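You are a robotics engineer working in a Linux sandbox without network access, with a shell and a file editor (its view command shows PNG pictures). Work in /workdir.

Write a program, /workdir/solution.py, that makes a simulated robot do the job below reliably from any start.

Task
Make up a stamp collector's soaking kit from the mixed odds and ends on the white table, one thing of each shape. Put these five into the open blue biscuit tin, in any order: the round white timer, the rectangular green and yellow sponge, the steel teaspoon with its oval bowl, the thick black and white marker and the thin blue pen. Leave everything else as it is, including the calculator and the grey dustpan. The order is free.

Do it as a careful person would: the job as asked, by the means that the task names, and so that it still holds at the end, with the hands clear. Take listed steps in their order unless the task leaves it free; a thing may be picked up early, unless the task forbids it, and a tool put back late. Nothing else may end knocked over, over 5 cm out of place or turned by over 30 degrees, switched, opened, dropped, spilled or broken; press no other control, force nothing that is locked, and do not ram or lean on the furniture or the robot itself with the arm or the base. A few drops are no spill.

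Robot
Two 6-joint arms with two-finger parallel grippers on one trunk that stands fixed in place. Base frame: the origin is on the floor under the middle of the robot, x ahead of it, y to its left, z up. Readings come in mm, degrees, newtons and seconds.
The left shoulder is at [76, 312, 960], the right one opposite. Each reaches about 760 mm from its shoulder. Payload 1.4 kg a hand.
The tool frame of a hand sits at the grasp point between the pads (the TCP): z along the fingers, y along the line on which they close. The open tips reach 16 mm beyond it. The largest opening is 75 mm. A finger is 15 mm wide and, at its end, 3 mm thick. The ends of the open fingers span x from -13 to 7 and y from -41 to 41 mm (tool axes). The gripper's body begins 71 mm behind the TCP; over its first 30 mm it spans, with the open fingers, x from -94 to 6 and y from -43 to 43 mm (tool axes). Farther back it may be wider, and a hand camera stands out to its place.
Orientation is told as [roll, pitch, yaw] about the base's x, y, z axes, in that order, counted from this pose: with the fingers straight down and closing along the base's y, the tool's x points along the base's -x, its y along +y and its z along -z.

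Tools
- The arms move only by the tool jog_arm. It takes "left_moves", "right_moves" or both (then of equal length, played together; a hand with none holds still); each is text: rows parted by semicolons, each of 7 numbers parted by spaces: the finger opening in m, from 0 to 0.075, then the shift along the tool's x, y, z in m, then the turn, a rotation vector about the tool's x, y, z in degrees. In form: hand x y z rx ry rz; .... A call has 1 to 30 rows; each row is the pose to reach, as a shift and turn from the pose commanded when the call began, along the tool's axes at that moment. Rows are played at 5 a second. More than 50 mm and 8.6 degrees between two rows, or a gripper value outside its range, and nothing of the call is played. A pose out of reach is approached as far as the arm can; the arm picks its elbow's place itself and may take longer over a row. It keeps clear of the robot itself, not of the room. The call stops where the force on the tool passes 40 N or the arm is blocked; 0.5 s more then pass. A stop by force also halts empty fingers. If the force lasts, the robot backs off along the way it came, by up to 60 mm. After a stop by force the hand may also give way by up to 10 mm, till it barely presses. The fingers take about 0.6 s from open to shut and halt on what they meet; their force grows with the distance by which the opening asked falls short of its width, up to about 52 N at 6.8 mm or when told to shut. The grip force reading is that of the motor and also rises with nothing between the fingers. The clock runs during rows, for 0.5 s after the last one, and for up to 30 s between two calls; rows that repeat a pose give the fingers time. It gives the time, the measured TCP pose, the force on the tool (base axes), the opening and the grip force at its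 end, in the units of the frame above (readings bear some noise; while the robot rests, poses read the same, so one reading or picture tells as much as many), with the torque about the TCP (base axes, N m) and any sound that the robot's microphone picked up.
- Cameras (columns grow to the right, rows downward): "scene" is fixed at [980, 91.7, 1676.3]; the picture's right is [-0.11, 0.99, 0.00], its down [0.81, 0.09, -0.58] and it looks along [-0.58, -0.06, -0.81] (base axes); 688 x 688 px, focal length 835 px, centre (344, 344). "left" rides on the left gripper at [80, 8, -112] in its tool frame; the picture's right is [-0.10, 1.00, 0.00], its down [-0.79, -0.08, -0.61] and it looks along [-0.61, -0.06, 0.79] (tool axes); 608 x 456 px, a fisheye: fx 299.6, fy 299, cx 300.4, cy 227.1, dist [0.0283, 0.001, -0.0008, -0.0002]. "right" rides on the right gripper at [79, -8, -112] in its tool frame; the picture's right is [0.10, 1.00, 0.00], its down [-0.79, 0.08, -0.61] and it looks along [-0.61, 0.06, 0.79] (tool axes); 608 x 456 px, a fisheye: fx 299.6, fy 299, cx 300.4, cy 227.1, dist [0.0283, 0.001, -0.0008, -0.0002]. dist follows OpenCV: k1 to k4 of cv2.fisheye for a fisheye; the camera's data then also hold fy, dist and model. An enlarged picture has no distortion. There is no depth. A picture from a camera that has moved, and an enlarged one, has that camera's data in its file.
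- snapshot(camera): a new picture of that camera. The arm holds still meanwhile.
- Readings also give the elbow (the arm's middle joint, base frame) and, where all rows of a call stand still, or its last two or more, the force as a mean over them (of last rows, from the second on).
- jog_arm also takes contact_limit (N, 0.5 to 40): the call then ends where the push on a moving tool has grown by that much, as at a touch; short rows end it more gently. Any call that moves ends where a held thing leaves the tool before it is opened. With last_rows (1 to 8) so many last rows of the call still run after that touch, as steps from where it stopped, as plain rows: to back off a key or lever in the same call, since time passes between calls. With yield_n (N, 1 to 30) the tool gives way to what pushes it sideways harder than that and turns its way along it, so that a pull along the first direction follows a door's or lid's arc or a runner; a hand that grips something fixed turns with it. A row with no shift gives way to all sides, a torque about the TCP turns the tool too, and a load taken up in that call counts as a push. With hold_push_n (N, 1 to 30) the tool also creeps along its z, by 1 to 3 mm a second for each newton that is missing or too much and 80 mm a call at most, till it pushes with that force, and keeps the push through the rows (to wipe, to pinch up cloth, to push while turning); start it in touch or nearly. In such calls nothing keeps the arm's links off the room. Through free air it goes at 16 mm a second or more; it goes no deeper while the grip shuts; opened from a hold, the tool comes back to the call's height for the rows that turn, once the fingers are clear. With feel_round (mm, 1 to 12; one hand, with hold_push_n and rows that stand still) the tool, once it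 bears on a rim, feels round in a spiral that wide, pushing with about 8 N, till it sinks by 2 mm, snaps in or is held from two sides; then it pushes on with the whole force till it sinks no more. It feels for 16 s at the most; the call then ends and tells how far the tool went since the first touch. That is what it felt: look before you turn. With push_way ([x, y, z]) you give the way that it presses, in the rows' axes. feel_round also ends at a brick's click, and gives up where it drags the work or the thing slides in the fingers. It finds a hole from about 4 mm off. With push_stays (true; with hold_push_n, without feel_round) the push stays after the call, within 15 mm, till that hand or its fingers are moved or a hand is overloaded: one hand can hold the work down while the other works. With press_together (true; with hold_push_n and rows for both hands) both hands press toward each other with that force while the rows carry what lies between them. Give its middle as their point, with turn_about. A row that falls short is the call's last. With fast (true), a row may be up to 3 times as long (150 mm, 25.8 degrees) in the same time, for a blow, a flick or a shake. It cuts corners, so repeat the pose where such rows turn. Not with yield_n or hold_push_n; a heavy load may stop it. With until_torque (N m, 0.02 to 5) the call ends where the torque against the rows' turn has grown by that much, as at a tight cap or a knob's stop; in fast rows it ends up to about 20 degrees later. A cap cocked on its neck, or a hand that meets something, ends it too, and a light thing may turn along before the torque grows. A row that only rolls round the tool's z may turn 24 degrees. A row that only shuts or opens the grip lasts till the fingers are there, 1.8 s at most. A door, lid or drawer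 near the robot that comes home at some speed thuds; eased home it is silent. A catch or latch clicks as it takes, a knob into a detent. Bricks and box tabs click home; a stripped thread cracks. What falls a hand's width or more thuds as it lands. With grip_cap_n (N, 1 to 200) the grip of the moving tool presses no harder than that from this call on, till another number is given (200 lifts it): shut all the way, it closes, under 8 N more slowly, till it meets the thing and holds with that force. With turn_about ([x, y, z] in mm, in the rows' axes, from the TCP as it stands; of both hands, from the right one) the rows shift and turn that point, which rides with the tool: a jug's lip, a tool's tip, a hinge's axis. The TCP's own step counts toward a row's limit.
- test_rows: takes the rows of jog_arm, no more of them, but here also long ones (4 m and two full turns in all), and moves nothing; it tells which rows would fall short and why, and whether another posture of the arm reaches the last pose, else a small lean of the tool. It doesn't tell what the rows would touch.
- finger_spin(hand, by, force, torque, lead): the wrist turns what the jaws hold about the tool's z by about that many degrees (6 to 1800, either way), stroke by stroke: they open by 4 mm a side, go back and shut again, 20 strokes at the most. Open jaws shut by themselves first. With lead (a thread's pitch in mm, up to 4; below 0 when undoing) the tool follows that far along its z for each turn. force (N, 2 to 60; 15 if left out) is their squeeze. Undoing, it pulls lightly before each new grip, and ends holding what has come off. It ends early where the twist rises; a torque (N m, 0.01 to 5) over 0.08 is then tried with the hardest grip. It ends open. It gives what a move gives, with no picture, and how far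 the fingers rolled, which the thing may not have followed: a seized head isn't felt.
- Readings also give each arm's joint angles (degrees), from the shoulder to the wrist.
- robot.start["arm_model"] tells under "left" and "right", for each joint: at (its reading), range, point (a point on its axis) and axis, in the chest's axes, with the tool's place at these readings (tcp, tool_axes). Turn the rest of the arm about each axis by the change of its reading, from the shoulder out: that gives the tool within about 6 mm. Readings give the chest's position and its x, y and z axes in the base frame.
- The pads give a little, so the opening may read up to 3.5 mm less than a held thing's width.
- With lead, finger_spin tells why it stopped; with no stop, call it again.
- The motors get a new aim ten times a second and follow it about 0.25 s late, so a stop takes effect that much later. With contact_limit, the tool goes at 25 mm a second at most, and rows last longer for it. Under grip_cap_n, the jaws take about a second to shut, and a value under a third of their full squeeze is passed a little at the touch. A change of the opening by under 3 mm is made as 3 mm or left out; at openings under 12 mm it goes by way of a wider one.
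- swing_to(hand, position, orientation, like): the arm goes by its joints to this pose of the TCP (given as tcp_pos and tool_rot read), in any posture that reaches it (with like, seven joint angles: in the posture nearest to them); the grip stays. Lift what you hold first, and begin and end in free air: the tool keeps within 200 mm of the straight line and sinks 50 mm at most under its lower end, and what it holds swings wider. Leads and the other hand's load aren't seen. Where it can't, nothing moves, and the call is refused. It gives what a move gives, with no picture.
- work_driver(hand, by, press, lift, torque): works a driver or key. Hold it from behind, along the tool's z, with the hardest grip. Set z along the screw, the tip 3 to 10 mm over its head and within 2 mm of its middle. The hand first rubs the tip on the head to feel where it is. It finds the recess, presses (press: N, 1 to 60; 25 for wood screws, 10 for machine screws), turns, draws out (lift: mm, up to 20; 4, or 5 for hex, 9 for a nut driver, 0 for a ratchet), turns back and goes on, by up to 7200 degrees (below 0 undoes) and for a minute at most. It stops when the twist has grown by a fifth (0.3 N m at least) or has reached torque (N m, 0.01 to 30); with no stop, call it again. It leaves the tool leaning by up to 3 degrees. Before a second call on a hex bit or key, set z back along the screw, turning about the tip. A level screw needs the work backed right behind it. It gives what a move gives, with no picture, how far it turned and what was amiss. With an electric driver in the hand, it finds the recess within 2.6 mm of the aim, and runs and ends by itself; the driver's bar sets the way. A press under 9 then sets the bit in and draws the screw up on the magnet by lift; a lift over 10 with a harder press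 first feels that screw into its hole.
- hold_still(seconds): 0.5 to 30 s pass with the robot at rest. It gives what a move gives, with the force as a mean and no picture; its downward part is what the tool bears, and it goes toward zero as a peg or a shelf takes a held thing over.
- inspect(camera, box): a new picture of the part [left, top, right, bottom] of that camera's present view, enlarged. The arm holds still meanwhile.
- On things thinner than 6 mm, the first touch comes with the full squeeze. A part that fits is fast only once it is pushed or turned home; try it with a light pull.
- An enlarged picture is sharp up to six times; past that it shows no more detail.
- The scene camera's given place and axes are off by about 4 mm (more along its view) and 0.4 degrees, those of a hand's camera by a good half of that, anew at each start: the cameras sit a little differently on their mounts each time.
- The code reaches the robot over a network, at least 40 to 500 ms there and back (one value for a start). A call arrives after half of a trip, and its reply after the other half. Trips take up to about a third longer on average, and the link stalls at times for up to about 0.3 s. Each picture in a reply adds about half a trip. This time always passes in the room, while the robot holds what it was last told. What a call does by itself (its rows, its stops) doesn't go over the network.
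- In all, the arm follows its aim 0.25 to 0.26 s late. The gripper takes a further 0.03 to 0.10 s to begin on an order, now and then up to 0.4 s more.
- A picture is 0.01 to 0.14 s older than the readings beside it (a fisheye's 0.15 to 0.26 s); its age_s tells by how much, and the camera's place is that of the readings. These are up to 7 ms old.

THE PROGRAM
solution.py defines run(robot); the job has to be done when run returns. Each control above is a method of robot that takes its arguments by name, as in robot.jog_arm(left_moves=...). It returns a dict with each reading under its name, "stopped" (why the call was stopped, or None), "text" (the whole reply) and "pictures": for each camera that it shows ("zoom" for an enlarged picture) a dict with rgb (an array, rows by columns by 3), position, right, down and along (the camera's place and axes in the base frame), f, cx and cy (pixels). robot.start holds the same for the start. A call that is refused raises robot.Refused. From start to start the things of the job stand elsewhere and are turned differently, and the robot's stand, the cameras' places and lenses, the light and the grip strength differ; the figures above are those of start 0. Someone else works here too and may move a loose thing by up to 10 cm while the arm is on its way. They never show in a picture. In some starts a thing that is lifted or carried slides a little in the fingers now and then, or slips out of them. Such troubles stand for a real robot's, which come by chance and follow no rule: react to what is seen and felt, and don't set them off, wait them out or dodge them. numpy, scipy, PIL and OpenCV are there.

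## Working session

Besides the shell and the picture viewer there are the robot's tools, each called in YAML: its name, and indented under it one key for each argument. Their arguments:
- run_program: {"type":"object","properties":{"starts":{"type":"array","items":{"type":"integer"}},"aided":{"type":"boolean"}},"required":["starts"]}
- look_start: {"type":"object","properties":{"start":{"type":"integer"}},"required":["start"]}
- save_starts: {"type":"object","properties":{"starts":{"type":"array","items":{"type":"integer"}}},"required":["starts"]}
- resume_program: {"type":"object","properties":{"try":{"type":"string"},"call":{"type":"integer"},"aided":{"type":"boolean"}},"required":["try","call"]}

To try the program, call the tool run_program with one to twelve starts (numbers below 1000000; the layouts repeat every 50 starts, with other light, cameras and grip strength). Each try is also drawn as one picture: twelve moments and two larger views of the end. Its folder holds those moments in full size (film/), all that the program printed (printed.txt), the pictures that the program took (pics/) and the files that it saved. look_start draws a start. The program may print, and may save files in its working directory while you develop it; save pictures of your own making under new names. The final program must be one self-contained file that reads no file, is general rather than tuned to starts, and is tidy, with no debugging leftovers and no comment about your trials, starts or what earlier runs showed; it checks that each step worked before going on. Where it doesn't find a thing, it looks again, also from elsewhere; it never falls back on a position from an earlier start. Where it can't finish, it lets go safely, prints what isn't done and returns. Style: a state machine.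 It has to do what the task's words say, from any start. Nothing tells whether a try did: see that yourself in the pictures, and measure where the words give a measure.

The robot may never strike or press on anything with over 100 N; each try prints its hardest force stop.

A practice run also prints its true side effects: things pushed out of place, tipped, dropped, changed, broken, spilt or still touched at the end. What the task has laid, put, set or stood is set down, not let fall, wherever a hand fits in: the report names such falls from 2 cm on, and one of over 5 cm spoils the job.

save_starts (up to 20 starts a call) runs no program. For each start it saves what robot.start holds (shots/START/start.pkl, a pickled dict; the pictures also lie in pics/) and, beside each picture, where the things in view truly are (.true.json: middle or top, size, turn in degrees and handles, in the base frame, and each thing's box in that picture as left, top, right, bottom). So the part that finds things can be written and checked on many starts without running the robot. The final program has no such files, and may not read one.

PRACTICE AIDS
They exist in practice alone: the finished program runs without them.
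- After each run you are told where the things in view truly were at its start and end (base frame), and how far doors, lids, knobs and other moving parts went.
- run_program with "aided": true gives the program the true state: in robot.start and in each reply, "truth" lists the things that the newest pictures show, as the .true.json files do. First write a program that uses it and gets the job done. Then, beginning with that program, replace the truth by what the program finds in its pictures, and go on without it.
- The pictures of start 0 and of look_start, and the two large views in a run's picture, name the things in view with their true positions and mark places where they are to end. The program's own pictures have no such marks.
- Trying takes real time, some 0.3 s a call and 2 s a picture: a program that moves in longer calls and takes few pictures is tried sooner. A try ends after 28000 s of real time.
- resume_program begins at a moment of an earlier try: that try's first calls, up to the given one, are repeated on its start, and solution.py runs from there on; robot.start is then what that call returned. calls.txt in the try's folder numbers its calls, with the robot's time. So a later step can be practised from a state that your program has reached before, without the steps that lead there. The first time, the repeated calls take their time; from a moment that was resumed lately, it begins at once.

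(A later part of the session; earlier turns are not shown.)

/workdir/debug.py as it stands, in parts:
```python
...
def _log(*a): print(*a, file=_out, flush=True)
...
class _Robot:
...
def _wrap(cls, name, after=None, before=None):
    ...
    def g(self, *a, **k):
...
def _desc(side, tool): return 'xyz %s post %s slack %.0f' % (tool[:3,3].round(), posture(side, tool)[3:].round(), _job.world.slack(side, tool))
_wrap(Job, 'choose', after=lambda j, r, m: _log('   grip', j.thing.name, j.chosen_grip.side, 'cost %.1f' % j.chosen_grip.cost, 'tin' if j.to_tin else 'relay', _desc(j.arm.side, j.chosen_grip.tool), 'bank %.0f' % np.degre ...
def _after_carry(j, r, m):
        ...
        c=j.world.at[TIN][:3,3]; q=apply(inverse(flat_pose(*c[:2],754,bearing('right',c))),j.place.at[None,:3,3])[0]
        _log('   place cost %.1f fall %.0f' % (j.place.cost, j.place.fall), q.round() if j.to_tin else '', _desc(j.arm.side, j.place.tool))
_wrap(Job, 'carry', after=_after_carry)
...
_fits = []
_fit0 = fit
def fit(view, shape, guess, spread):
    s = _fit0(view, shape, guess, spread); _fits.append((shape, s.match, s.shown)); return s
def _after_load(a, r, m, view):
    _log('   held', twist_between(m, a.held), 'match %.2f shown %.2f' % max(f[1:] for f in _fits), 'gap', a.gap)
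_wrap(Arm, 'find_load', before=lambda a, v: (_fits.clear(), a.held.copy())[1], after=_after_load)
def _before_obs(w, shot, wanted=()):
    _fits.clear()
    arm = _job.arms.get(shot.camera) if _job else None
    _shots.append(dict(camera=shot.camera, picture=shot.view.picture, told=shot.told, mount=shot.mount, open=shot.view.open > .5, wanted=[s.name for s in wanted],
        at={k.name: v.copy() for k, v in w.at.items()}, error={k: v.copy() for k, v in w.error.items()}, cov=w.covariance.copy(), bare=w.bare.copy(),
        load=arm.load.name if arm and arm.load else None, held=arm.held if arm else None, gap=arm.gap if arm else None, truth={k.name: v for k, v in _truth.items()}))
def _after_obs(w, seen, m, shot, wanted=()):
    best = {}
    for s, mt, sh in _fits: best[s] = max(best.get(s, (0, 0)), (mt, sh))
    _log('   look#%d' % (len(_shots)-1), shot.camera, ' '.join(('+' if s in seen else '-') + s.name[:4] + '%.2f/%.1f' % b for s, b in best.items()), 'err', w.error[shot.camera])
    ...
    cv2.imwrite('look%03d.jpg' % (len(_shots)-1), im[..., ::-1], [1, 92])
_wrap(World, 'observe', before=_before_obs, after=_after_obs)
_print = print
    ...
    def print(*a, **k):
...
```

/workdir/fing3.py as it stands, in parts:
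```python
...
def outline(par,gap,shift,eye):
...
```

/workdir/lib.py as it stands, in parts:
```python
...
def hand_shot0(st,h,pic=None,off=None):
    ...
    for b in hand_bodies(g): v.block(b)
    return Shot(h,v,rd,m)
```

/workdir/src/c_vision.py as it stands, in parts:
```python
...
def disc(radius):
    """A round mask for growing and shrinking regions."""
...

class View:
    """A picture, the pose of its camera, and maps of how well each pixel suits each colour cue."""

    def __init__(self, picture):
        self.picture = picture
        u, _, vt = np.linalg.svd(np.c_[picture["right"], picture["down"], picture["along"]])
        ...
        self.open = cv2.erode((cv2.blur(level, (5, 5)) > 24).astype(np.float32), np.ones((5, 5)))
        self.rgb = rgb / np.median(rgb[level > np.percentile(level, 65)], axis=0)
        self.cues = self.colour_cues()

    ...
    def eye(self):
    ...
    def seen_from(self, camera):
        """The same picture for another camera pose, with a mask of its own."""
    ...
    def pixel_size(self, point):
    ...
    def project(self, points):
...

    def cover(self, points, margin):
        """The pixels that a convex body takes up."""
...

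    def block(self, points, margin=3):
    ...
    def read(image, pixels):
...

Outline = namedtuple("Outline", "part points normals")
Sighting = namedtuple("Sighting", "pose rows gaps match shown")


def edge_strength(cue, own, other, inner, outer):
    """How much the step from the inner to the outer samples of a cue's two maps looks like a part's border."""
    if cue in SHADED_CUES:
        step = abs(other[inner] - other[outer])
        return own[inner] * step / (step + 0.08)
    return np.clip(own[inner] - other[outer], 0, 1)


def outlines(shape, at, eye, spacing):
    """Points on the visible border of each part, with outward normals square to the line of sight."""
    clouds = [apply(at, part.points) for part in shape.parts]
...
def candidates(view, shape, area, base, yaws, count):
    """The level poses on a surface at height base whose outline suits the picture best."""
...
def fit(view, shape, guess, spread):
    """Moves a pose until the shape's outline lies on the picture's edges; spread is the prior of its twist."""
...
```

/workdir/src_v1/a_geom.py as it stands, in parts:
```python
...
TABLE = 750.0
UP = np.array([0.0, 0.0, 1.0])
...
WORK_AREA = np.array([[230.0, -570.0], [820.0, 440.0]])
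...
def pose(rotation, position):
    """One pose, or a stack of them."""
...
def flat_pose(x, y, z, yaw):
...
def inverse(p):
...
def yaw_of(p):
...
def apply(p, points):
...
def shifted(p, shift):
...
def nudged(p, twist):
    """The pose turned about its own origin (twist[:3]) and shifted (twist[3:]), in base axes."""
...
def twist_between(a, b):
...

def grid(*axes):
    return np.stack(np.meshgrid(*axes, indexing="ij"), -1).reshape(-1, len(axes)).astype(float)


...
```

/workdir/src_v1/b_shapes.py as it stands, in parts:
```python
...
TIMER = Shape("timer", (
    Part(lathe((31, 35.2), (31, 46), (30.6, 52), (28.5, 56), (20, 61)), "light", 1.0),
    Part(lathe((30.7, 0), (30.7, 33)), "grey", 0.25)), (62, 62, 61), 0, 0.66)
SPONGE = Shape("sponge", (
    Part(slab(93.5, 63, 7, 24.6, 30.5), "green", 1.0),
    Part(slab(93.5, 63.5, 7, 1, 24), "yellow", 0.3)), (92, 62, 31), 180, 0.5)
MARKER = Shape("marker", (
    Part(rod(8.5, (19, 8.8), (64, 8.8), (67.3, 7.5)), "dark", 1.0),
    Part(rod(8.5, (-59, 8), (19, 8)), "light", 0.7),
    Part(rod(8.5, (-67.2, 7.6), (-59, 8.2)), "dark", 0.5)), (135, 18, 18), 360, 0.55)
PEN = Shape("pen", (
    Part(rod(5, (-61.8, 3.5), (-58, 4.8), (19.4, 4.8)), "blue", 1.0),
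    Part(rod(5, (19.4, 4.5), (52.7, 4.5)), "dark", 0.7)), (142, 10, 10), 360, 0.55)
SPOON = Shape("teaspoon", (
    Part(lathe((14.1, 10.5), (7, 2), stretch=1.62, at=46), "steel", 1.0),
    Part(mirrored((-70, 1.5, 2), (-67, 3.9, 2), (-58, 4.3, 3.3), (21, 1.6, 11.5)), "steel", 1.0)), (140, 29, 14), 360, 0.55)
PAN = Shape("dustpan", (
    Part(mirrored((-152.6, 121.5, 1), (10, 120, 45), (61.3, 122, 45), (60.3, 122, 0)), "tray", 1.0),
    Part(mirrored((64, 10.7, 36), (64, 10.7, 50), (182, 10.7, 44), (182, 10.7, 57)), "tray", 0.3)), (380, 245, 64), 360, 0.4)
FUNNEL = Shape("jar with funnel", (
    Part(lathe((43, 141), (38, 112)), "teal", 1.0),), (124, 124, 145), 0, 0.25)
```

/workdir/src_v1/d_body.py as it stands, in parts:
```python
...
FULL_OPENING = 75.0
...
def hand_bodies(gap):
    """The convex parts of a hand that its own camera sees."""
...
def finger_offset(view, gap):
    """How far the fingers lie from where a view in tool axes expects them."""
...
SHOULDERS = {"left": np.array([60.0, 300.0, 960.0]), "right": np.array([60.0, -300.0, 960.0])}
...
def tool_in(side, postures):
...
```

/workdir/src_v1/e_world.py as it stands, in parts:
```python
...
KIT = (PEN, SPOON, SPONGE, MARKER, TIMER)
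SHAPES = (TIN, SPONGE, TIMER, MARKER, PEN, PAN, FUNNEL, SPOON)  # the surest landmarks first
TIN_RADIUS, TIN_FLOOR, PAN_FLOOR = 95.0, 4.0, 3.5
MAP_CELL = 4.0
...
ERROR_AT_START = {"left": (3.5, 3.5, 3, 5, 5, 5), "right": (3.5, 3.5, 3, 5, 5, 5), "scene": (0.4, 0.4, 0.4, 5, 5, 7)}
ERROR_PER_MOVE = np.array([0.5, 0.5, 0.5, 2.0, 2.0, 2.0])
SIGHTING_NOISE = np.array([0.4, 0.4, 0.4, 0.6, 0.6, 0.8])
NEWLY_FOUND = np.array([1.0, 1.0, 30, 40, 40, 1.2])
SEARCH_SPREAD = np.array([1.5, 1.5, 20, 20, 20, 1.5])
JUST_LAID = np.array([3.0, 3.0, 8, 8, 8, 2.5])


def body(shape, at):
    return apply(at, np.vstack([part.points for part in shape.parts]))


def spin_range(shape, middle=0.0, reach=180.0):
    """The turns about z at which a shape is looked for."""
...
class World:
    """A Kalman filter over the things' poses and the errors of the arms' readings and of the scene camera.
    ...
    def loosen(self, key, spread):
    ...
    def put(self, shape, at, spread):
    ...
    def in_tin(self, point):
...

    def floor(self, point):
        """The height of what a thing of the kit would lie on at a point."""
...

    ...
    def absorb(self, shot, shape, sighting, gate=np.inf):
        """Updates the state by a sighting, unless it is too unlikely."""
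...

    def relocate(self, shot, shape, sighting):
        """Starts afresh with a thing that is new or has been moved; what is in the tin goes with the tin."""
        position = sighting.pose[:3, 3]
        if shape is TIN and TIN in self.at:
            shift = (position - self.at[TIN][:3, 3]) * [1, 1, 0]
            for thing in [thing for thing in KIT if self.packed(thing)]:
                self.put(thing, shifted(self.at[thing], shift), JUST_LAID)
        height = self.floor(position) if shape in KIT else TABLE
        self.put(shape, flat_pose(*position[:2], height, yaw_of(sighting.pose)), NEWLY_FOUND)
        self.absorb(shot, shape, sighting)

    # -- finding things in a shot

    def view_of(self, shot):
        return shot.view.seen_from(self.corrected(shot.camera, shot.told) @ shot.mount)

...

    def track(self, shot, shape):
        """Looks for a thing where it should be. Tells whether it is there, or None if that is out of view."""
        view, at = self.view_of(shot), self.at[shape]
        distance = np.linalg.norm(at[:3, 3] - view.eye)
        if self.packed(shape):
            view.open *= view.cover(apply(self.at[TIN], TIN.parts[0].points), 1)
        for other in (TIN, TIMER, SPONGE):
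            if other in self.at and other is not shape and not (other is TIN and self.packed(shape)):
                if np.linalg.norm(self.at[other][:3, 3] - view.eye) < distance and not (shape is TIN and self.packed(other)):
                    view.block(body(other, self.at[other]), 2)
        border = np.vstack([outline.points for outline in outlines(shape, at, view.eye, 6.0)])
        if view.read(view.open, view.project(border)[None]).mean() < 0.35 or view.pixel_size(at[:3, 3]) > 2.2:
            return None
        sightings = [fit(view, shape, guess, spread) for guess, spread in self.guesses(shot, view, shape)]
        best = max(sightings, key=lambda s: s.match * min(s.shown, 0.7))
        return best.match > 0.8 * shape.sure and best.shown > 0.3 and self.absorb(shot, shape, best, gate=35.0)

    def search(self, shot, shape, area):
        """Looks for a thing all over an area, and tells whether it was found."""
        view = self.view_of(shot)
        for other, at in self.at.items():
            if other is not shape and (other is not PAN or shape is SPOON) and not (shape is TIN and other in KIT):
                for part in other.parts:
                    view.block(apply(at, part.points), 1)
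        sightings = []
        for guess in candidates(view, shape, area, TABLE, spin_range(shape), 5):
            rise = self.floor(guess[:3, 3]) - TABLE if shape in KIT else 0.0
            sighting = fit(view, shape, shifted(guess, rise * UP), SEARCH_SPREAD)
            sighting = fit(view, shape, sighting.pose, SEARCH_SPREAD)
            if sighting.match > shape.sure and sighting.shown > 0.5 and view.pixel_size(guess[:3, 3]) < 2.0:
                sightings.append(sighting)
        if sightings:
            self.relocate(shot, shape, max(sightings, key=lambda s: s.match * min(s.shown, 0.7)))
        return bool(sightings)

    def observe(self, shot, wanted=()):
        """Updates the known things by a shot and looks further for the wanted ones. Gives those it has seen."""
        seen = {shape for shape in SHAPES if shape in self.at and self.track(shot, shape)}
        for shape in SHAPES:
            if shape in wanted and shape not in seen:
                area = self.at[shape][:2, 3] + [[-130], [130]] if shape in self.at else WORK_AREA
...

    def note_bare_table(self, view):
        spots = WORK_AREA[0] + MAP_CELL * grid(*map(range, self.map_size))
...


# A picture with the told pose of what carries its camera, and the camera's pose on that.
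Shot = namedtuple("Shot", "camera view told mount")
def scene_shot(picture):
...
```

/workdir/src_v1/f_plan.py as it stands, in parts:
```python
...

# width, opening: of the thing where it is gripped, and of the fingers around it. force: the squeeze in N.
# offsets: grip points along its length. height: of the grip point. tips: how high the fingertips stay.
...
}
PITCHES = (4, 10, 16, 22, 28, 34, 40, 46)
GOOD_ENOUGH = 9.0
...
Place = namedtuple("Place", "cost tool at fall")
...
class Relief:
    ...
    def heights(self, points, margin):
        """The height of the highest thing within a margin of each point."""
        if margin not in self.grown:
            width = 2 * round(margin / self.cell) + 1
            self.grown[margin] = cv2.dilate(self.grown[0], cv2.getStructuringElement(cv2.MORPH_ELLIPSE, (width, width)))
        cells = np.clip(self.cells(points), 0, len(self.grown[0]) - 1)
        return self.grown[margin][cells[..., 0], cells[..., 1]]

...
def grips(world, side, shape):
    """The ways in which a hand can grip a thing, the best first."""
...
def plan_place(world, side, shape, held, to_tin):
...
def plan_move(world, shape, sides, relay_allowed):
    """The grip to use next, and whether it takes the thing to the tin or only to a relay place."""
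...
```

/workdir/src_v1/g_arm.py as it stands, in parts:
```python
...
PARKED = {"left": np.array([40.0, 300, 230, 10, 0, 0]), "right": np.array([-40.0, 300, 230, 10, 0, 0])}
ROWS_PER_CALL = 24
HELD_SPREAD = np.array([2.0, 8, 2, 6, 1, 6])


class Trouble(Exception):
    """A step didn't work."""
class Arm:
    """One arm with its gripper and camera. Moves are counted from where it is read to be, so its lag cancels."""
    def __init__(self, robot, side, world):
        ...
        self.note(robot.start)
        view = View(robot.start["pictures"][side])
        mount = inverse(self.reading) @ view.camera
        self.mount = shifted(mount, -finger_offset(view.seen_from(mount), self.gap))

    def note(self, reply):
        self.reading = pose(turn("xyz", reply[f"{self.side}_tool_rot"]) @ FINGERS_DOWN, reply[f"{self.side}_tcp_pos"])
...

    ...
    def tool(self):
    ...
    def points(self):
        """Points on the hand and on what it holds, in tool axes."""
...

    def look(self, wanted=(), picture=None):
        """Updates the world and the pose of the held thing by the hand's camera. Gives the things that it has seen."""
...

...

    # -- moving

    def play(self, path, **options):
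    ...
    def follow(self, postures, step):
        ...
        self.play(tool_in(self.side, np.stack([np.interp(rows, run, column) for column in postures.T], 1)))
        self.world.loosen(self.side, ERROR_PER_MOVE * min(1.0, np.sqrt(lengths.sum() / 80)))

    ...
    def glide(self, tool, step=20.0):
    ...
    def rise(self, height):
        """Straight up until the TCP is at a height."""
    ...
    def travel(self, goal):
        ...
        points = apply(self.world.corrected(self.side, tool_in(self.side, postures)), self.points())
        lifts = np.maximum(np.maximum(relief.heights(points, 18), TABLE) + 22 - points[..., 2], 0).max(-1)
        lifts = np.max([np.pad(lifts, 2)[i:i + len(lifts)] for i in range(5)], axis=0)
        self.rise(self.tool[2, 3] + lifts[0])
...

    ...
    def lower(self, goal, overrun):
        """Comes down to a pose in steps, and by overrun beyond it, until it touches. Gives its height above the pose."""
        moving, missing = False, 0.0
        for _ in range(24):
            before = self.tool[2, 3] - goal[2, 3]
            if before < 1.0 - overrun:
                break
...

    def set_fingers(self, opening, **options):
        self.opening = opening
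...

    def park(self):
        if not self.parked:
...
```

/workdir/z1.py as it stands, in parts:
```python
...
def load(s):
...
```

```bash
cd /workdir && python3 - <<'E'
p='src/c_vision.py';s=open(p).read()
s=s.replace('''    def __init__(self, picture):
        self.picture = picture''','''    def __init__(self, picture, white=None):
        self.picture = picture''')
s=s.replace('''        self.rgb = rgb / np.median(rgb[level > np.percentile(level, 65)], axis=0)
''','''        self.white = np.median(rgb[level > np.percentile(level, 65)], axis=0) if white is None else white
        self.rgb = rgb / self.white
''')
s=s.replace('''    def cover(self, points, margin):''','''    def box_around(self, points):
        """A square of the picture that shows points with a margin."""
        pixels, size = self.project(points), np.array(self.open.shape[::-1])
        side = np.clip(1.5 * np.ptp(pixels, axis=0).max(), size.max() / 5, size.min())
        corner = np.clip((pixels.min(0) + pixels.max(0) - side) / 2, 0, size - side)
        return [int(value) for value in (*corner, *(corner + side))]

    def cover(self, points, margin):''')
s=s.replace('''Outline = namedtuple("Outline", "part points normals")
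Sighting = namedtuple("Sighting", "pose rows gaps match shown")
''','''Outline = namedtuple("Outline", "part points normals")


class Sighting(namedtuple("Sighting", "pose rows gaps match shown")):
    """A fitted pose, its linearised edge gaps, how well its outline matches and how much of that is in view."""

    @property
    def merit(self):
        return self.match * min(self.shown, 0.7)

    def beats(self, level):
        """Whether the match passes a level, which rises when little of the outline is in view."""
        return self.shown > 0.22 and self.match > level + max(0.5 - self.shown, 0.0)
''')
open(p,'w').write(s)

p='src/b_shapes.py';s=open(p).read()
s=s.replace('(380, 245, 64), 360, 0.4)','(380, 245, 64), 360, 0.42)').replace('(124, 124, 145), 0, 0.25)','(124, 124, 145), 0, 0.35)')
s=s.replace('(140, 29, 14), 360, 0.55)','(140, 29, 14), 360, 0.52)').replace('(135, 18, 18), 360, 0.55)','(135, 18, 18), 360, 0.6)').replace('(62, 62, 61), 0, 0.66)','(62, 62, 61), 0, 0.7)')
open(p,'w').write(s)

p='src/e_world.py';s=open(p).read()
s=s.replace('ERROR_PER_MOVE = np.array([0.5, 0.5, 0.5, 2.0, 2.0, 2.0])','ERROR_PER_ROW = np.array([0.3, 0.3, 0.25, 1.2, 1.2, 1.2])')
s=s.replace('''JUST_LAID = np.array([3.0, 3.0, 8, 8, 8, 2.5])
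''','''JUST_LAID = np.array([3.0, 3.0, 8, 8, 8, 2.5])
ON_A_HEAP = np.array([5.0, 5.0, 20, 20, 20, 6.0])
CERTAIN = 0.8  # a match that needs no closer look

# A picture with the told pose of what carries its camera, the camera's pose on that, and the camera's way to take one.
Shot = namedtuple("Shot", "camera view told mount take")
''')
a=s.index('    def relocate(');b=s.index('    # -- finding things in a shot')
s=s[:a]+'''    def relocate(self, shot, shape, sighting):
        """Starts afresh with a thing that is new or has been moved; what is in the tin goes with the tin."""
        position = sighting.pose[:3, 3]
        if shape is TIN and TIN in self.at:
            shift = (position - self.at[TIN][:3, 3]) * [1, 1, 0]
            for thing in self.contents():
                self.put(thing, shifted(self.at[thing], shift), JUST_LAID)
        if shape in KIT and self.in_tin(position):
            self.put(shape, sighting.pose, ON_A_HEAP)
        else:
            height = self.floor(position) if shape in KIT else TABLE
            self.put(shape, flat_pose(*position[:2], height, yaw_of(sighting.pose)), NEWLY_FOUND)
        self.absorb(shot, shape, sighting)

'''+s[b:]
s=s.replace('''    def floor(self, point):''','''    def contents(self):
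        return [thing for thing in KIT if self.packed(thing)]

    def floor(self, point):''')
a=s.index('    def track(');b=s.index('    def note_bare_table')
s=s[:a]+'''    def track(self, shot, shape):
        """Looks for a thing where it should be, and tells whether it is there."""
        view, at = self.view_of(shot), self.at[shape]
        distance = np.linalg.norm(at[:3, 3] - view.eye)
        if self.packed(shape):
            view.open *= view.cover(apply(self.at[TIN], MOUTH), 1)
        for other in {TIN, TIMER, SPONGE} & set(self.at) - {shape}:
            nested = TIN in (shape, other) and (self.packed(shape) or self.packed(other))
            if not nested and np.linalg.norm(self.at[other][:3, 3] - view.eye) < distance:
                view.block(body(other, self.at[other]), 2)
        border = np.vstack([outline.points for outline in outlines(shape, at, view.eye, 6.0)])
        if view.read(view.open, view.project(border)[None]).mean() < 0.25 or view.pixel_size(at[:3, 3]) > 2.2:
            return False
        best = max((fit(view, shape, *guess) for guess in self.guesses(shot, view, shape)), key=lambda s: s.merit)
        if best.beats(0.8 * shape.sure) and self.absorb(shot, shape, best, gate=35.0):
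            return True
        if best.beats(max(shape.sure, 0.65)):
            self.relocate(shot, shape, best)
            return True
        return False

    def hunches(self, shot, shape, area, inside):
        """The likeliest sightings of a thing all over an area, inside the tin or outside it."""
        view = self.view_of(shot)
        if inside:
            view.open *= view.cover(apply(self.at[TIN], MOUTH), 1)
        for other, at in self.at.items():
            holds_it = other is PAN or (other is TIN and inside) or (shape is TIN and self.packed(other))
            if other is not shape and not holds_it:
                for part in other.parts:
                    view.block(apply(at, part.points), 1)
        found = []
        for at in candidates(view, shape, area, TABLE + inside * TIN_FLOOR, spin_range(shape), 5):
            if shape in KIT:
                at = shifted(at, (self.floor(at[:3, 3]) - at[2, 3]) * UP)
            spread = ON_A_HEAP if inside else SEARCH_SPREAD
            sighting = fit(view, shape, fit(view, shape, at, spread).pose, spread)
            where = sighting.pose[:3, 3]
            if view.pixel_size(where) < 2.0 and (shape not in KIT or self.in_tin(where) == inside):
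                found.append(sighting)
        return sorted((s for s in found if s.beats(0.75 * shape.sure)), key=lambda s: -s.merit)

    def search(self, shot, shape, inside):
        """Looks for a thing inside or outside the tin, enlarging what is doubtful. Tells whether it was found."""
        area = self.at[TIN][:2, 3] + [[-TIN_RADIUS], [TIN_RADIUS]] if inside else WORK_AREA
        for sighting in self.hunches(shot, shape, area, inside)[:3]:
            source = shot
            if shape in KIT and sighting.match < CERTAIN:
                source = shot.take(self.view_of(shot).box_around(body(shape, sighting.pose)), shot.view.white)
                closer = self.hunches(source, shape, sighting.pose[:2, 3] + [[-25], [25]], inside)
                sighting = closer[0] if closer else None
            if sighting and sighting.beats(shape.sure):
                self.relocate(source, shape, sighting)
                return True
        return False

    def observe(self, shot, on_table=(), in_tin=()):
        """Updates the known things by a shot and searches it for the named ones. Gives those that it shows."""
        seen = {shape for shape in LANDMARKS if shape in self.at and self.track(shot, shape)}
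        for shape in SHAPES:
            if shape in on_table and (shape not in seen or self.packed(shape)) and self.search(shot, shape, False):
                seen.add(shape)
            if shape in in_tin and shape not in seen and TIN in self.at and self.search(shot, shape, True):
                seen.add(shape)
        if len(seen) >= 2 and TIN in self.at:
            self.note_bare_table(self.view_of(shot))
        return seen

'''+s[b:]
s=s[:s.index('# A picture with the told pose of what carries its camera, and the camera')].rstrip()+'''


def take_picture(robot, camera, box=None):
    if box:
        return robot.inspect(camera=camera, box=box)["pictures"]["zoom"]
    return robot.snapshot(camera=camera)["pictures"][camera]


class SceneCamera:
    def __init__(self, robot, world):
        self.robot, self.world = robot, world

    def shot(self, box=None, white=None, picture=None):
        view = View(picture or take_picture(self.robot, "scene", box), white)
        return Shot("scene", view, view.camera, np.eye(4), self.shot)

    def look(self, on_table=(), in_tin=(), picture=None):
        return self.world.observe(self.shot(picture=picture), on_table, in_tin)


'''
s=s.replace('''SHAPES = (TIN, SPONGE, TIMER, MARKER, PEN, PAN, FUNNEL, SPOON)  # the surest landmarks first
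''','''LANDMARKS = (TIN, SPONGE, TIMER, MARKER, PEN, PAN, SPOON)  # the surest first
SHAPES = (FUNNEL, *LANDMARKS)
MOUTH = TIN.parts[0].points
''')
open(p,'w').write(s)

p='src/g_arm.py';s=open(p).read()
a=s.index('        view = View(robot.start');b=s.index('    def note(')
s=s[:a]+'''        view = View(robot.start["pictures"][side])
        self.told_mount = inverse(self.reading) @ view.camera
        self.mount = shifted(self.told_mount, -finger_offset(view.seen_from(self.told_mount), self.gap))

'''+s[b:]
a=s.index('    def look(');b=s.index('    # -- moving\n')
s=s[:a]+'''    def shot(self, box=None, white=None, picture=None):
        """A picture in tool axes, with the hand masked out. The pose of the held thing is measured in it."""
        view = View(picture or take_picture(self.robot, self.side, box), white)
        self.reading = view.camera @ inverse(self.told_mount)
        view = view.seen_from(self.mount)
        for part in hand_bodies(self.gap):
            view.block(part)
        if self.load:
            self.find_load(view)
            view.block(body(self.load, self.held))
        return Shot(self.side, view, self.reading, self.mount, self.shot)

    def look(self, on_table=(), in_tin=(), picture=None):
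        return self.world.observe(self.shot(picture=picture), on_table, in_tin)

    def find_load(self, view):
        """Measures how the held thing lies in the fingers, trying wider slides and tilts if it isn't as it was."""
        for slides, tilts in (((0, -10, 10), (0,)), (range(-48, 49, 16), (0, -15, 15))):
            guesses = [nudged(self.held, np.r_[0, tilt, 0, slide * self.held[:3, 0]]) for slide in slides for tilt in tilts]
            best = max((fit(view, self.load, guess, HELD_SPREAD) for guess in guesses), key=lambda s: s.merit)
            if best.beats(self.load.sure):
                self.held = best.pose
                return

'''+s[b:]
s=s.replace('self.world.loosen(self.side, ERROR_PER_MOVE * min(1.0, np.sqrt(lengths.sum() / 80)))','self.world.loosen(self.side, ERROR_PER_ROW * np.sqrt(run[-1] * step / 30))')
s=s.replace('''        lifts = np.maximum(np.maximum(relief.heights(points, 18), TABLE) + 22 - points[..., 2], 0).max(-1)
''','''        ground = TABLE + UNSEEN_CLUTTER * (np.linalg.norm(goal[:2, 3] - self.tool[:2, 3]) > 70)
        lifts = np.maximum(np.maximum(relief.heights(points, 18), ground) + 22 - points[..., 2], 0).max(-1)
''')
s=s.replace('ROWS_PER_CALL = 24\n','ROWS_PER_CALL = 24\nUNSEEN_CLUTTER = 25.0\n')
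s=s.replace('''        moving, missing = False, 0.0
''','''        moving, missing = False, 0.0
        if np.linalg.norm(self.tool[:2, 3] - goal[:2, 3]) > 5:
            self.glide(shifted(goal, (self.tool[2, 3] - goal[2, 3]) * UP))
''')
s=s.replace('''    def set_fingers(''','''    def holds(self, thing):
        least, most = HANDLING[thing].gaps
        return least < self.gap < most

    def set_fingers(''')
open(p,'w').write(s)

p='src/f_plan.py';s=open(p).read()
a=s.index('# width, opening');b=s.index('PITCHES =')
s=s[:a]+'''# width: of the thing where it is gripped. gaps: the finger gaps that mean it is held. force: the squeeze in N.
# offsets: grip points along its length. height: of the grip point. tips: how high the fingertips stay.
# bank: how far the hand may lean along its closing line. spot: its place in the tin, outward and leftward.
Handling = namedtuple("Handling", "width gaps opening force offsets height tips bank spot")
HANDLING = {
    PEN: Handling(10, (3, 16), 34, 28, (-12, 0, 12), 5, 0, 16, (0, -54)),
    SPOON: Handling(5, (1.2, 12), 34, 30, (-2,), 8, 0, 12, (0, -48)),
    SPONGE: Handling(62, (18, 68), 75, 11, (-26, 0, 26), 16, 3, 12, (-32, 10)),
    MARKER: Handling(17, (9, 24), 38, 28, (-15, 0, 15), 8.5, 0, 32, (0, -46)),
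    TIMER: Handling(62, (52, 68), 75, 28, (0,), 15, 6, 4, (50, 8)),
}
'''+s[b:]
s=s.replace('''            width = 2 * round(margin / self.cell) + 1
            self.grown[margin] = cv2.dilate(self.grown[0], cv2.getStructuringElement(cv2.MORPH_ELLIPSE, (width, width)))
''','''            self.grown[margin] = cv2.dilate(self.grown[0], disc(round(margin / self.cell)))
''')
open(p,'w').write(s)
E
cat > src/h_job.py <<'E'


# ---------------------------------------------------------------- the job

FAILURES_PER_THING, FAILURES_IN_ALL, INSPECTIONS = 8, 30, 3
# Where a hand looks from in a search: its side, then the wrist's bearing and distance from the shoulder.
LOOKOUTS = (("right", 35, 300), ("right", -5, 330), ("right", 22, 430), ("left", -25, 400), ("left", -50, 330),
            ("right", -10, 430), ("right", 48, 420), ("left", 0, 400))


class State(Enum):
    SURVEY = auto()
    CHOOSE = auto()
    SEARCH = auto()
    APPROACH = auto()
    GRIP = auto()
    CARRY = auto()
    SET_DOWN = auto()
    RECOVER = auto()
    INSPECT = auto()
    GIVE_UP = auto()
    REPORT = auto()
    DONE = auto()


class Goal(Enum):
    """Where a held thing is to be laid."""
    TIN = auto()
    RELAY = auto()
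    BACK = auto()


class Job:
    """The state machine. Each state is the method of its name, which gives the next state."""

    def __init__(self, robot):
        self.robot, self.world = robot, World()
        self.scene = SceneCamera(robot, self.world)
        self.arms = {side: Arm(robot, side, self.world) for side in SHOULDERS}
        self.arm, self.thing = self.arms["right"], KIT[0]
        self.chosen_grip = self.place = None
        self.goals = []       # the goals left to try for the thing in hand, the next one first
        self.handled = set()  # the things that have been gripped, and so might have fallen into the tin
        self.failures, self.relays, self.inspections = Counter(), Counter(), 0

    def run(self):
        state = State.SURVEY
        while state is not State.DONE:
            try:
                state = getattr(self, state.name.lower())()
            except (Trouble, self.robot.Refused) as trouble:
                print(f"{state.name.lower()}, {self.thing.name}: {trouble}")
                self.failures[self.thing] += 1
                if state is State.GIVE_UP:
                    state = State.REPORT
                else:
                    state = State.RECOVER if self.failures.total() < FAILURES_IN_ALL else State.GIVE_UP

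    # -- helpers

    def unknown(self):
        return [shape for shape in SHAPES if shape not in self.world.at]

    def take_arm(self, side):
        for other in self.arms.values():
            if other.side != side:
                other.park()
        self.arm = self.arms[side]

    def park_arms(self):
        for arm in self.arms.values():
            arm.park()

    def go_to_lookout(self, side, azimuth, distance):
        self.take_arm(side)
        self.arm.travel(tool_in(side, np.array([azimuth, distance, 150.0, 5, 0, 0])))

    def check_load(self):
        if not self.arm.holds(self.thing):
            raise Trouble(f"the fingers stand at {self.arm.gap:.0f} mm, so they don't hold it")

    def place_for_load(self):
        goal, arm = self.goals[0], self.arm
        if goal is Goal.BACK:
            return Place(0.0, self.chosen_grip.tool, self.chosen_grip.tool @ arm.held, 0.0)
        return plan_place(self.world, arm.side, self.thing, arm.held, goal is Goal.TIN)

    # -- states

    def survey(self):
        """Finds the things in the pictures of the start."""
        pictures = self.robot.start["pictures"]
        self.scene.look([shape for shape in SHAPES if shape is not SPOON], picture=pictures["scene"])
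        for side in ("right", "left"):
            self.arms[side].look(self.unknown(), picture=pictures[side])
        return State.CHOOSE

    def choose(self):
        """Picks the next thing, the hand, the grip, and whether it goes to the tin or to a relay place first."""
        pending = [thing for thing in KIT if not self.world.packed(thing) and self.failures[thing] < FAILURES_PER_THING]
        if not pending:
            return State.INSPECT
        self.thing = thing = min(pending, key=lambda thing: self.failures[thing] // 4)
        if thing not in self.world.at or TIN not in self.world.at:
            return State.SEARCH
        move = plan_move(self.world, thing, tuple(self.arms), self.relays[thing] <= self.failures[thing])
        if move is None:
            del self.world.at[thing]
            raise Trouble("no way to grip it and to lay it down")
        self.chosen_grip, to_tin = move
        self.goals = [Goal.TIN, Goal.TIN] * to_tin + [Goal.RELAY, Goal.RELAY, Goal.BACK]
        self.take_arm(self.chosen_grip.side)
        return State.APPROACH

    def search(self):
        """Looks for the thing and the tin with the fixed camera, then with the hands from one place after another."""
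        def found_by(camera):
            camera.look(self.unknown(), self.handled.intersection(self.unknown()))
            return self.thing in self.world.at and TIN in self.world.at

        self.park_arms()
        if found_by(self.scene):
            return State.CHOOSE
        for lookout in LOOKOUTS:
            self.go_to_lookout(*lookout)
            if found_by(self.arm):
                return State.CHOOSE
        self.failures[self.thing] += 2
        raise Trouble("not found")

    def approach(self):
        """Hovers over the thing until the hand's own picture puts it right under the grip."""
        arm, thing = self.arm, self.thing
        for _ in range(4):
            arm.travel(arm.hover_over(self.chosen_grip.tool, 26.0))
            if thing not in arm.look([thing]):
                del self.world.at[thing]
                raise Trouble("not where it was")
            before = self.chosen_grip
            alike = [grip for grip in grips(self.world, arm.side, thing) if np.allclose(grip.held, before.held)]
            if not alike:
                return State.CHOOSE
            self.chosen_grip = min(alike, key=lambda grip: grip.cost + separation(grip.tool, before.tool)[1] / 8)
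            if self.chosen_grip.cost > before.cost + 4:
                return State.CHOOSE
            aside, turned = separation(arm.tool, self.chosen_grip.tool)
            if aside < 22 and turned < 8:
                return State.GRIP
        raise Trouble("the hand doesn't settle over it")

    def grip(self):
        """Comes down around the thing, shuts the fingers and lifts it."""
        arm, thing, handling = self.arm, self.thing, HANDLING[self.thing]
        height = arm.tool[2, 3]
        arm.opening = handling.opening
        left_over = arm.lower(self.chosen_grip.tool, 0.0 if handling.tips else 4.0)
        if left_over > 9:
            raise Trouble(f"the hand stopped {left_over:.0f} mm short")
        aimed_at = self.world.at[thing]
        if thing in arm.look([thing]) and separation(aimed_at, self.world.at[thing])[0] > 14:
            raise Trouble("it has moved")
        self.handled.add(thing)
        del self.world.at[thing]
        arm.set_fingers(0.0, grip_cap_n=handling.force)
        self.check_load()
        arm.load, arm.held = thing, self.chosen_grip.held
        arm.rise(height)
        self.check_load()
        arm.look()
        return State.CARRY

    def carry(self):
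        """Hovers over the place until the hand's own picture puts it right under the thing."""
        arm, checked = self.arm, False
        for _ in range(5):
            self.place = self.place_for_load()
            if not np.isfinite(self.place.cost):
                raise Trouble("no place for it")
            aside, turned = separation(arm.tool, self.place.tool)
            if checked and aside < 25 and turned < 15:
                return State.SET_DOWN
            arm.travel(arm.hover_over(self.place.tool, 24.0))
            self.check_load()
            needed = {TIN} if self.goals[0] is Goal.TIN else set()
            checked = needed <= arm.look(needed)
            if not checked:
                self.scene.look(needed)
        raise Trouble("the hand doesn't settle over its place")

    def set_down(self):
        """Lowers the thing until it rests, lets go and looks where it lies."""
        arm, thing, place = self.arm, self.thing, self.place
        height = arm.tool[2, 3]
        left_over = arm.lower(place.tool, 7.0 if place.fall < 3 else 0.0)
        self.check_load()
        last_try = self.goals.count(self.goals[0]) == 1
        if left_over > (42 - place.fall if last_try else 16):
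            raise Trouble(f"it met something {left_over:.0f} mm above its place")
        at = arm.tool @ arm.held
        arm.let_go()
        self.world.put(thing, flat_pose(*at[:2, 3], place.at[2, 3] - place.fall, yaw_of(at)), JUST_LAID)
        arm.withdraw(height)
        if self.goals[0] is Goal.TIN:
            arm.look(in_tin=self.world.contents())
        else:
            self.relays[thing] += 1
            arm.look([thing])
        return State.CHOOSE

    def recover(self):
        """Goes on to the next goal with a thing that is still held; else draws back and looks for it."""
        arm, thing = self.arm, self.thing
        arm.set_fingers(arm.opening)
        if arm.load and arm.holds(thing):
            self.goals.pop(0)
            return State.CARRY if self.goals else State.GIVE_UP
        arm.let_go()
        arm.withdraw(TABLE + 140)
        if thing not in self.world.at or not self.world.packed(thing):
            arm.look([thing], self.handled & {thing})
        return State.CHOOSE

    def inspect(self):
        """Takes the hands away and makes sure that nothing of the kit lies outside the tin."""
        packed = self.world.contents()
        self.go_to_lookout(*LOOKOUTS[0])
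        self.arm.look(KIT)
        self.park_arms()
        self.scene.look((TIN, *KIT), self.handled.intersection(self.unknown()))
        self.inspections += 1
        strayed = not set(packed) <= set(self.world.contents())
        return State.CHOOSE if strayed and self.inspections < INSPECTIONS else State.REPORT

    def give_up(self):
        """Lowers what is still held onto whatever is below it, and takes the hands away."""
        arm = self.arm
        if arm.load:
            lowest = apply(arm.tool, arm.points())[:, 2].min()
            arm.lower(shifted(arm.tool, (TABLE - lowest) * UP), 7.0)
        arm.let_go()
        arm.withdraw(TABLE + 140)
        self.park_arms()
        return State.REPORT

    def report(self):
        missing = [thing.name for thing in KIT if not self.world.packed(thing)]
        print("Not in the tin: " + ", ".join(missing) if missing else "All five things are in the tin.")
        return State.DONE


def run(robot):
    Job(robot).run()
E
python3 - <<'E'
p='/workdir/src/g_arm.py';s=open(p).read()
s=s.replace('''    def park(self):''','''    def let_go(self):
        """Opens the fingers no wider than is needed."""
        width = HANDLING[self.load].width if self.load else self.gap
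        self.load = None
        self.set_fingers(min(max(width + 12, self.opening), FULL_OPENING))

    def withdraw(self, height):
        self.rise(height)
        self.set_fingers(FULL_OPENING)

    def park(self):''')
open(p,'w').write(s)
p='/workdir/src/a_geom.py';s=open(p).read()
s=s.replace('''def grid(*axes):''','''def separation(a, b):
    """How far two poses lie apart in plan view, and by what angle they differ."""
    twist = twist_between(a, b)
    return np.linalg.norm(twist[3:5]), np.linalg.norm(twist[:3])


def grid(*axes):''')
open(p,'w').write(s)
p='/workdir/debug.py';s=open(p).read()
s=s.replace("'tin' if j.to_tin else 'relay'","j.goals[0].name").replace("q.round() if j.to_tin else ''","q.round() if j.goals[0] is Goal.TIN else j.goals[0].name")
s=s.replace("def _before_obs(w, shot, wanted=()):","def _before_obs(w, shot, wanted=(), inside=()):").replace("def _after_obs(w, seen, m, shot, wanted=()):","def _after_obs(w, seen, m, shot, wanted=(), inside=()):")
s=s.replace("wanted=[s.name for s in wanted],","wanted=[s.name for s in wanted], inside=[s.name for s in inside],")
s=s.replace("s = _fit0(view, shape, guess, spread); _fits.append((shape, s.match, s.shown)); return s","s = _fit0(view, shape, guess, spread); _fits.append((shape, s.match, s.shown)); return s")
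s=s.replace("max(f[1:] for f in _fits), 'gap', a.gap)","max((f[1:] for f in _fits), key=lambda f: f[0]*min(f[1],.7)), 'n', len(_fits), 'gap', a.gap)")
s=s.replace("best[s] = max(best.get(s, (0, 0)), (mt, sh))","best[s] = max(best.get(s, (0, 0)), (mt, sh), key=lambda f: f[0]*min(f[1],.7))")
s=s.replace("_wrap(World, 'observe'","_wrap(World, 'relocate', before=lambda w, shot, shape, g: _log('   reloc', shape.name, g.pose[:3,3].round(), 'was', w.at[shape][:3,3].round() if shape in w.at else None, '%.2f/%.1f' % (g.match, g.shown), 'zoom' if 'model' not in shot.view.picture and shot.view.picture['f'] != _job.robot.start['pictures']['scene']['f'] else ''))\n_wrap(World, 'observe'")
open(p,'w').write(s)
p='/workdir/lib.py';s=open(p).read()
s=s.replace("return Shot(h,v,rd,m)","return Shot(h,v,rd,m,None)\ndef scene_shot(p):\n    v=View(p);return Shot('scene',v,v.camera,np.eye(4),None)")
open(p,'w').write(s)
E
./build.sh
```

```text
(no output)
```

run_program:
  starts: [1,2,3,6]

```text
start 1: the program ran to its end; ended at 357 s after 288 calls; force stops 0; side effects: none; picture: runs/009_start1/film.png
truly, at the start (base frame, mm): kitchen timer middle [590.0, 199.0, 771.0], turned -90.0 degrees; biscuit tin top [622.0, -109.0, 754.0], turned -8.0 degrees; sponge middle [573.0, 94.0, 770.0]; marker pen middle [650.0, 139.0, 763.0], turned -90.0 degrees; teaspoon middle [426.0, -134.0, 757.0], turned -94.0 degrees; pen middle [629.0, -389.0, 755.0], turned 176.0 degrees; biscuit tin middle [622.0, -109.0, 792.0], turned -8.0 degrees
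truly, at the end (base frame, mm): kitchen timer middle [616.0, -96.0, 803.0], turned -105.0 degrees; sponge middle [603.0, -95.0, 770.0]; marker pen middle [647.0, -164.0, 764.0], turned -155.0 degrees; teaspoon middle [640.0, -143.0, 761.0], turned -162.0 degrees; pen middle [628.0, -131.0, 758.0], turned -168.0 degrees
truly, parts that move: dial turns from 0 (shut) to 355 (open) degrees: 0 at the start, 0 to 0 on the way, 0 at the end
All five things are in the tin.

start 2: the program ran to its end; ended at 360 s after 321 calls; force stops 0; side effects: marker pen was let fall 3 cm into its place; picture: runs/009_start2/film.png
truly, at the start (base frame, mm): kitchen timer middle [551.0, 230.0, 771.0], turned -90.0 degrees; biscuit tin top [585.0, -114.0, 754.0], turned -17.0 degrees; sponge middle [534.0, 125.0, 770.0]; marker pen middle [611.0, 170.0, 763.0], turned -90.0 degrees; teaspoon middle [350.0, -142.0, 757.0], turned 88.0 degrees; pen middle [413.0, -297.0, 755.0], turned -148.0 degrees; biscuit tin middle [585.0, -114.0, 792.0], turned -17.0 degrees; dial middle [551.0, 230.0, 802.0], turned to 0.0 degrees (shut 0.0, open 355.0)
truly, at the end (base frame, mm): kitchen timer middle [555.0, -90.0, 803.0], turned -128.0 degrees; biscuit tin top [585.0, -114.0, 754.0], turned -17.0 degrees; sponge middle [550.0, -106.0, 770.0]; marker pen middle [600.0, -130.0, 764.0], turned 24.0 degrees; teaspoon middle [606.0, -160.0, 761.0], turned 17.0 degrees; pen middle [594.0, -149.0, 758.0], turned -160.0 degrees
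truly, parts that move: dial turns from 0 (shut) to 355 (open) degrees: 0 at the start, 0 to 0 on the way, 0 at the end
grip, marker: it has moved
All five things are in the tin.

start 3: the program ran to its end; ended at 415 s after 332 calls; force stops 0; side effects: marker pen was let fall 3 cm into its place; picture: runs/009_start3/film.png
truly, at the start (base frame, mm): kitchen timer middle [534.0, 230.0, 771.0], turned -90.0 degrees; biscuit tin top [594.0, -137.0, 754.0], turned 85.0 degrees; sponge middle [517.0, 125.0, 770.0]; marker pen middle [594.0, 170.0, 763.0], turned -90.0 degrees; teaspoon middle [379.0, -77.0, 757.0], turned -22.0 degrees; pen middle [456.0, -333.0, 755.0], turned -146.0 degrees; biscuit tin middle [594.0, -137.0, 792.0], turned 85.0 degrees; dial middle [534.0, 230.0, 802.0], turned to 0.0 degrees (shut 0.0, open 355.0)
truly, at the end (base frame, mm): kitchen timer middle [574.0, -118.0, 803.0], turned -74.0 degrees; sponge middle [569.0, -121.0, 770.0]; marker pen middle [610.0, -192.0, 763.0], turned 19.0 degrees; teaspoon middle [592.0, -172.0, 761.0], turned 18.0 degrees; pen middle [592.0, -153.0, 758.0], turned -153.0 degrees
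truly, parts that move: dial turns from 0 (shut) to 355 (open) degrees: 0 at the start, 0 to 0 on the way, 0 at the end
grip, marker: the hand stopped 47 mm short
set_down, marker: it met something 56 mm above its place
grip, timer: the right arm was stopped: stopped in row 5 (right hand): the held thing left the tool; the commanded pose is now the measured one
All five things are in the tin.

start 6: the program ran to its end; ended at 471 s after 400 calls; force stops 0; side effects: none; picture: runs/009_start6/film.png
truly, at the start (base frame, mm): kitchen timer middle [537.0, 180.0, 771.0], turned -90.0 degrees; biscuit tin top [600.0, -119.0, 754.0], turned 93.0 degrees; sponge middle [520.0, 75.0, 770.0]; marker pen middle [597.0, 120.0, 763.0], turned -90.0 degrees; teaspoon middle [372.0, -230.0, 757.0], turned 128.0 degrees; pen middle [464.0, -321.0, 755.0], turned 94.0 degrees; dial middle [537.0, 180.0, 802.0], turned to 0.0 degrees (shut 0.0, open 355.0); dustpan middle [615.0, 120.0, 782.0], turned 180.0 degrees; biscuit tin middle [600.0, -119.0, 792.0], turned 93.0 degrees
truly, at the end (base frame, mm): kitchen timer middle [582.0, -118.0, 803.0], turned -79.0 degrees; biscuit tin top [601.0, -120.0, 754.0], turned 93.0 degrees; sponge middle [573.0, -114.0, 770.0]; marker pen middle [618.0, -142.0, 770.0], turned -160.0 degrees; teaspoon middle [605.0, -152.0, 761.0], turned -141.0 degrees; pen middle [599.0, -157.0, 758.0], turned -176.0 degrees; funnel middle [677.0, -370.0, 856.0], turned -90.0 degrees
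truly, parts that move: dial turns from 0 (shut) to 355 (open) degrees: 0 at the start, 0 to 0 on the way, 0 at the end
approach, teaspoon: not where it was
search, teaspoon: not found
search, teaspoon: not found
approach, teaspoon: not where it was
Not in the tin: teaspoon
```

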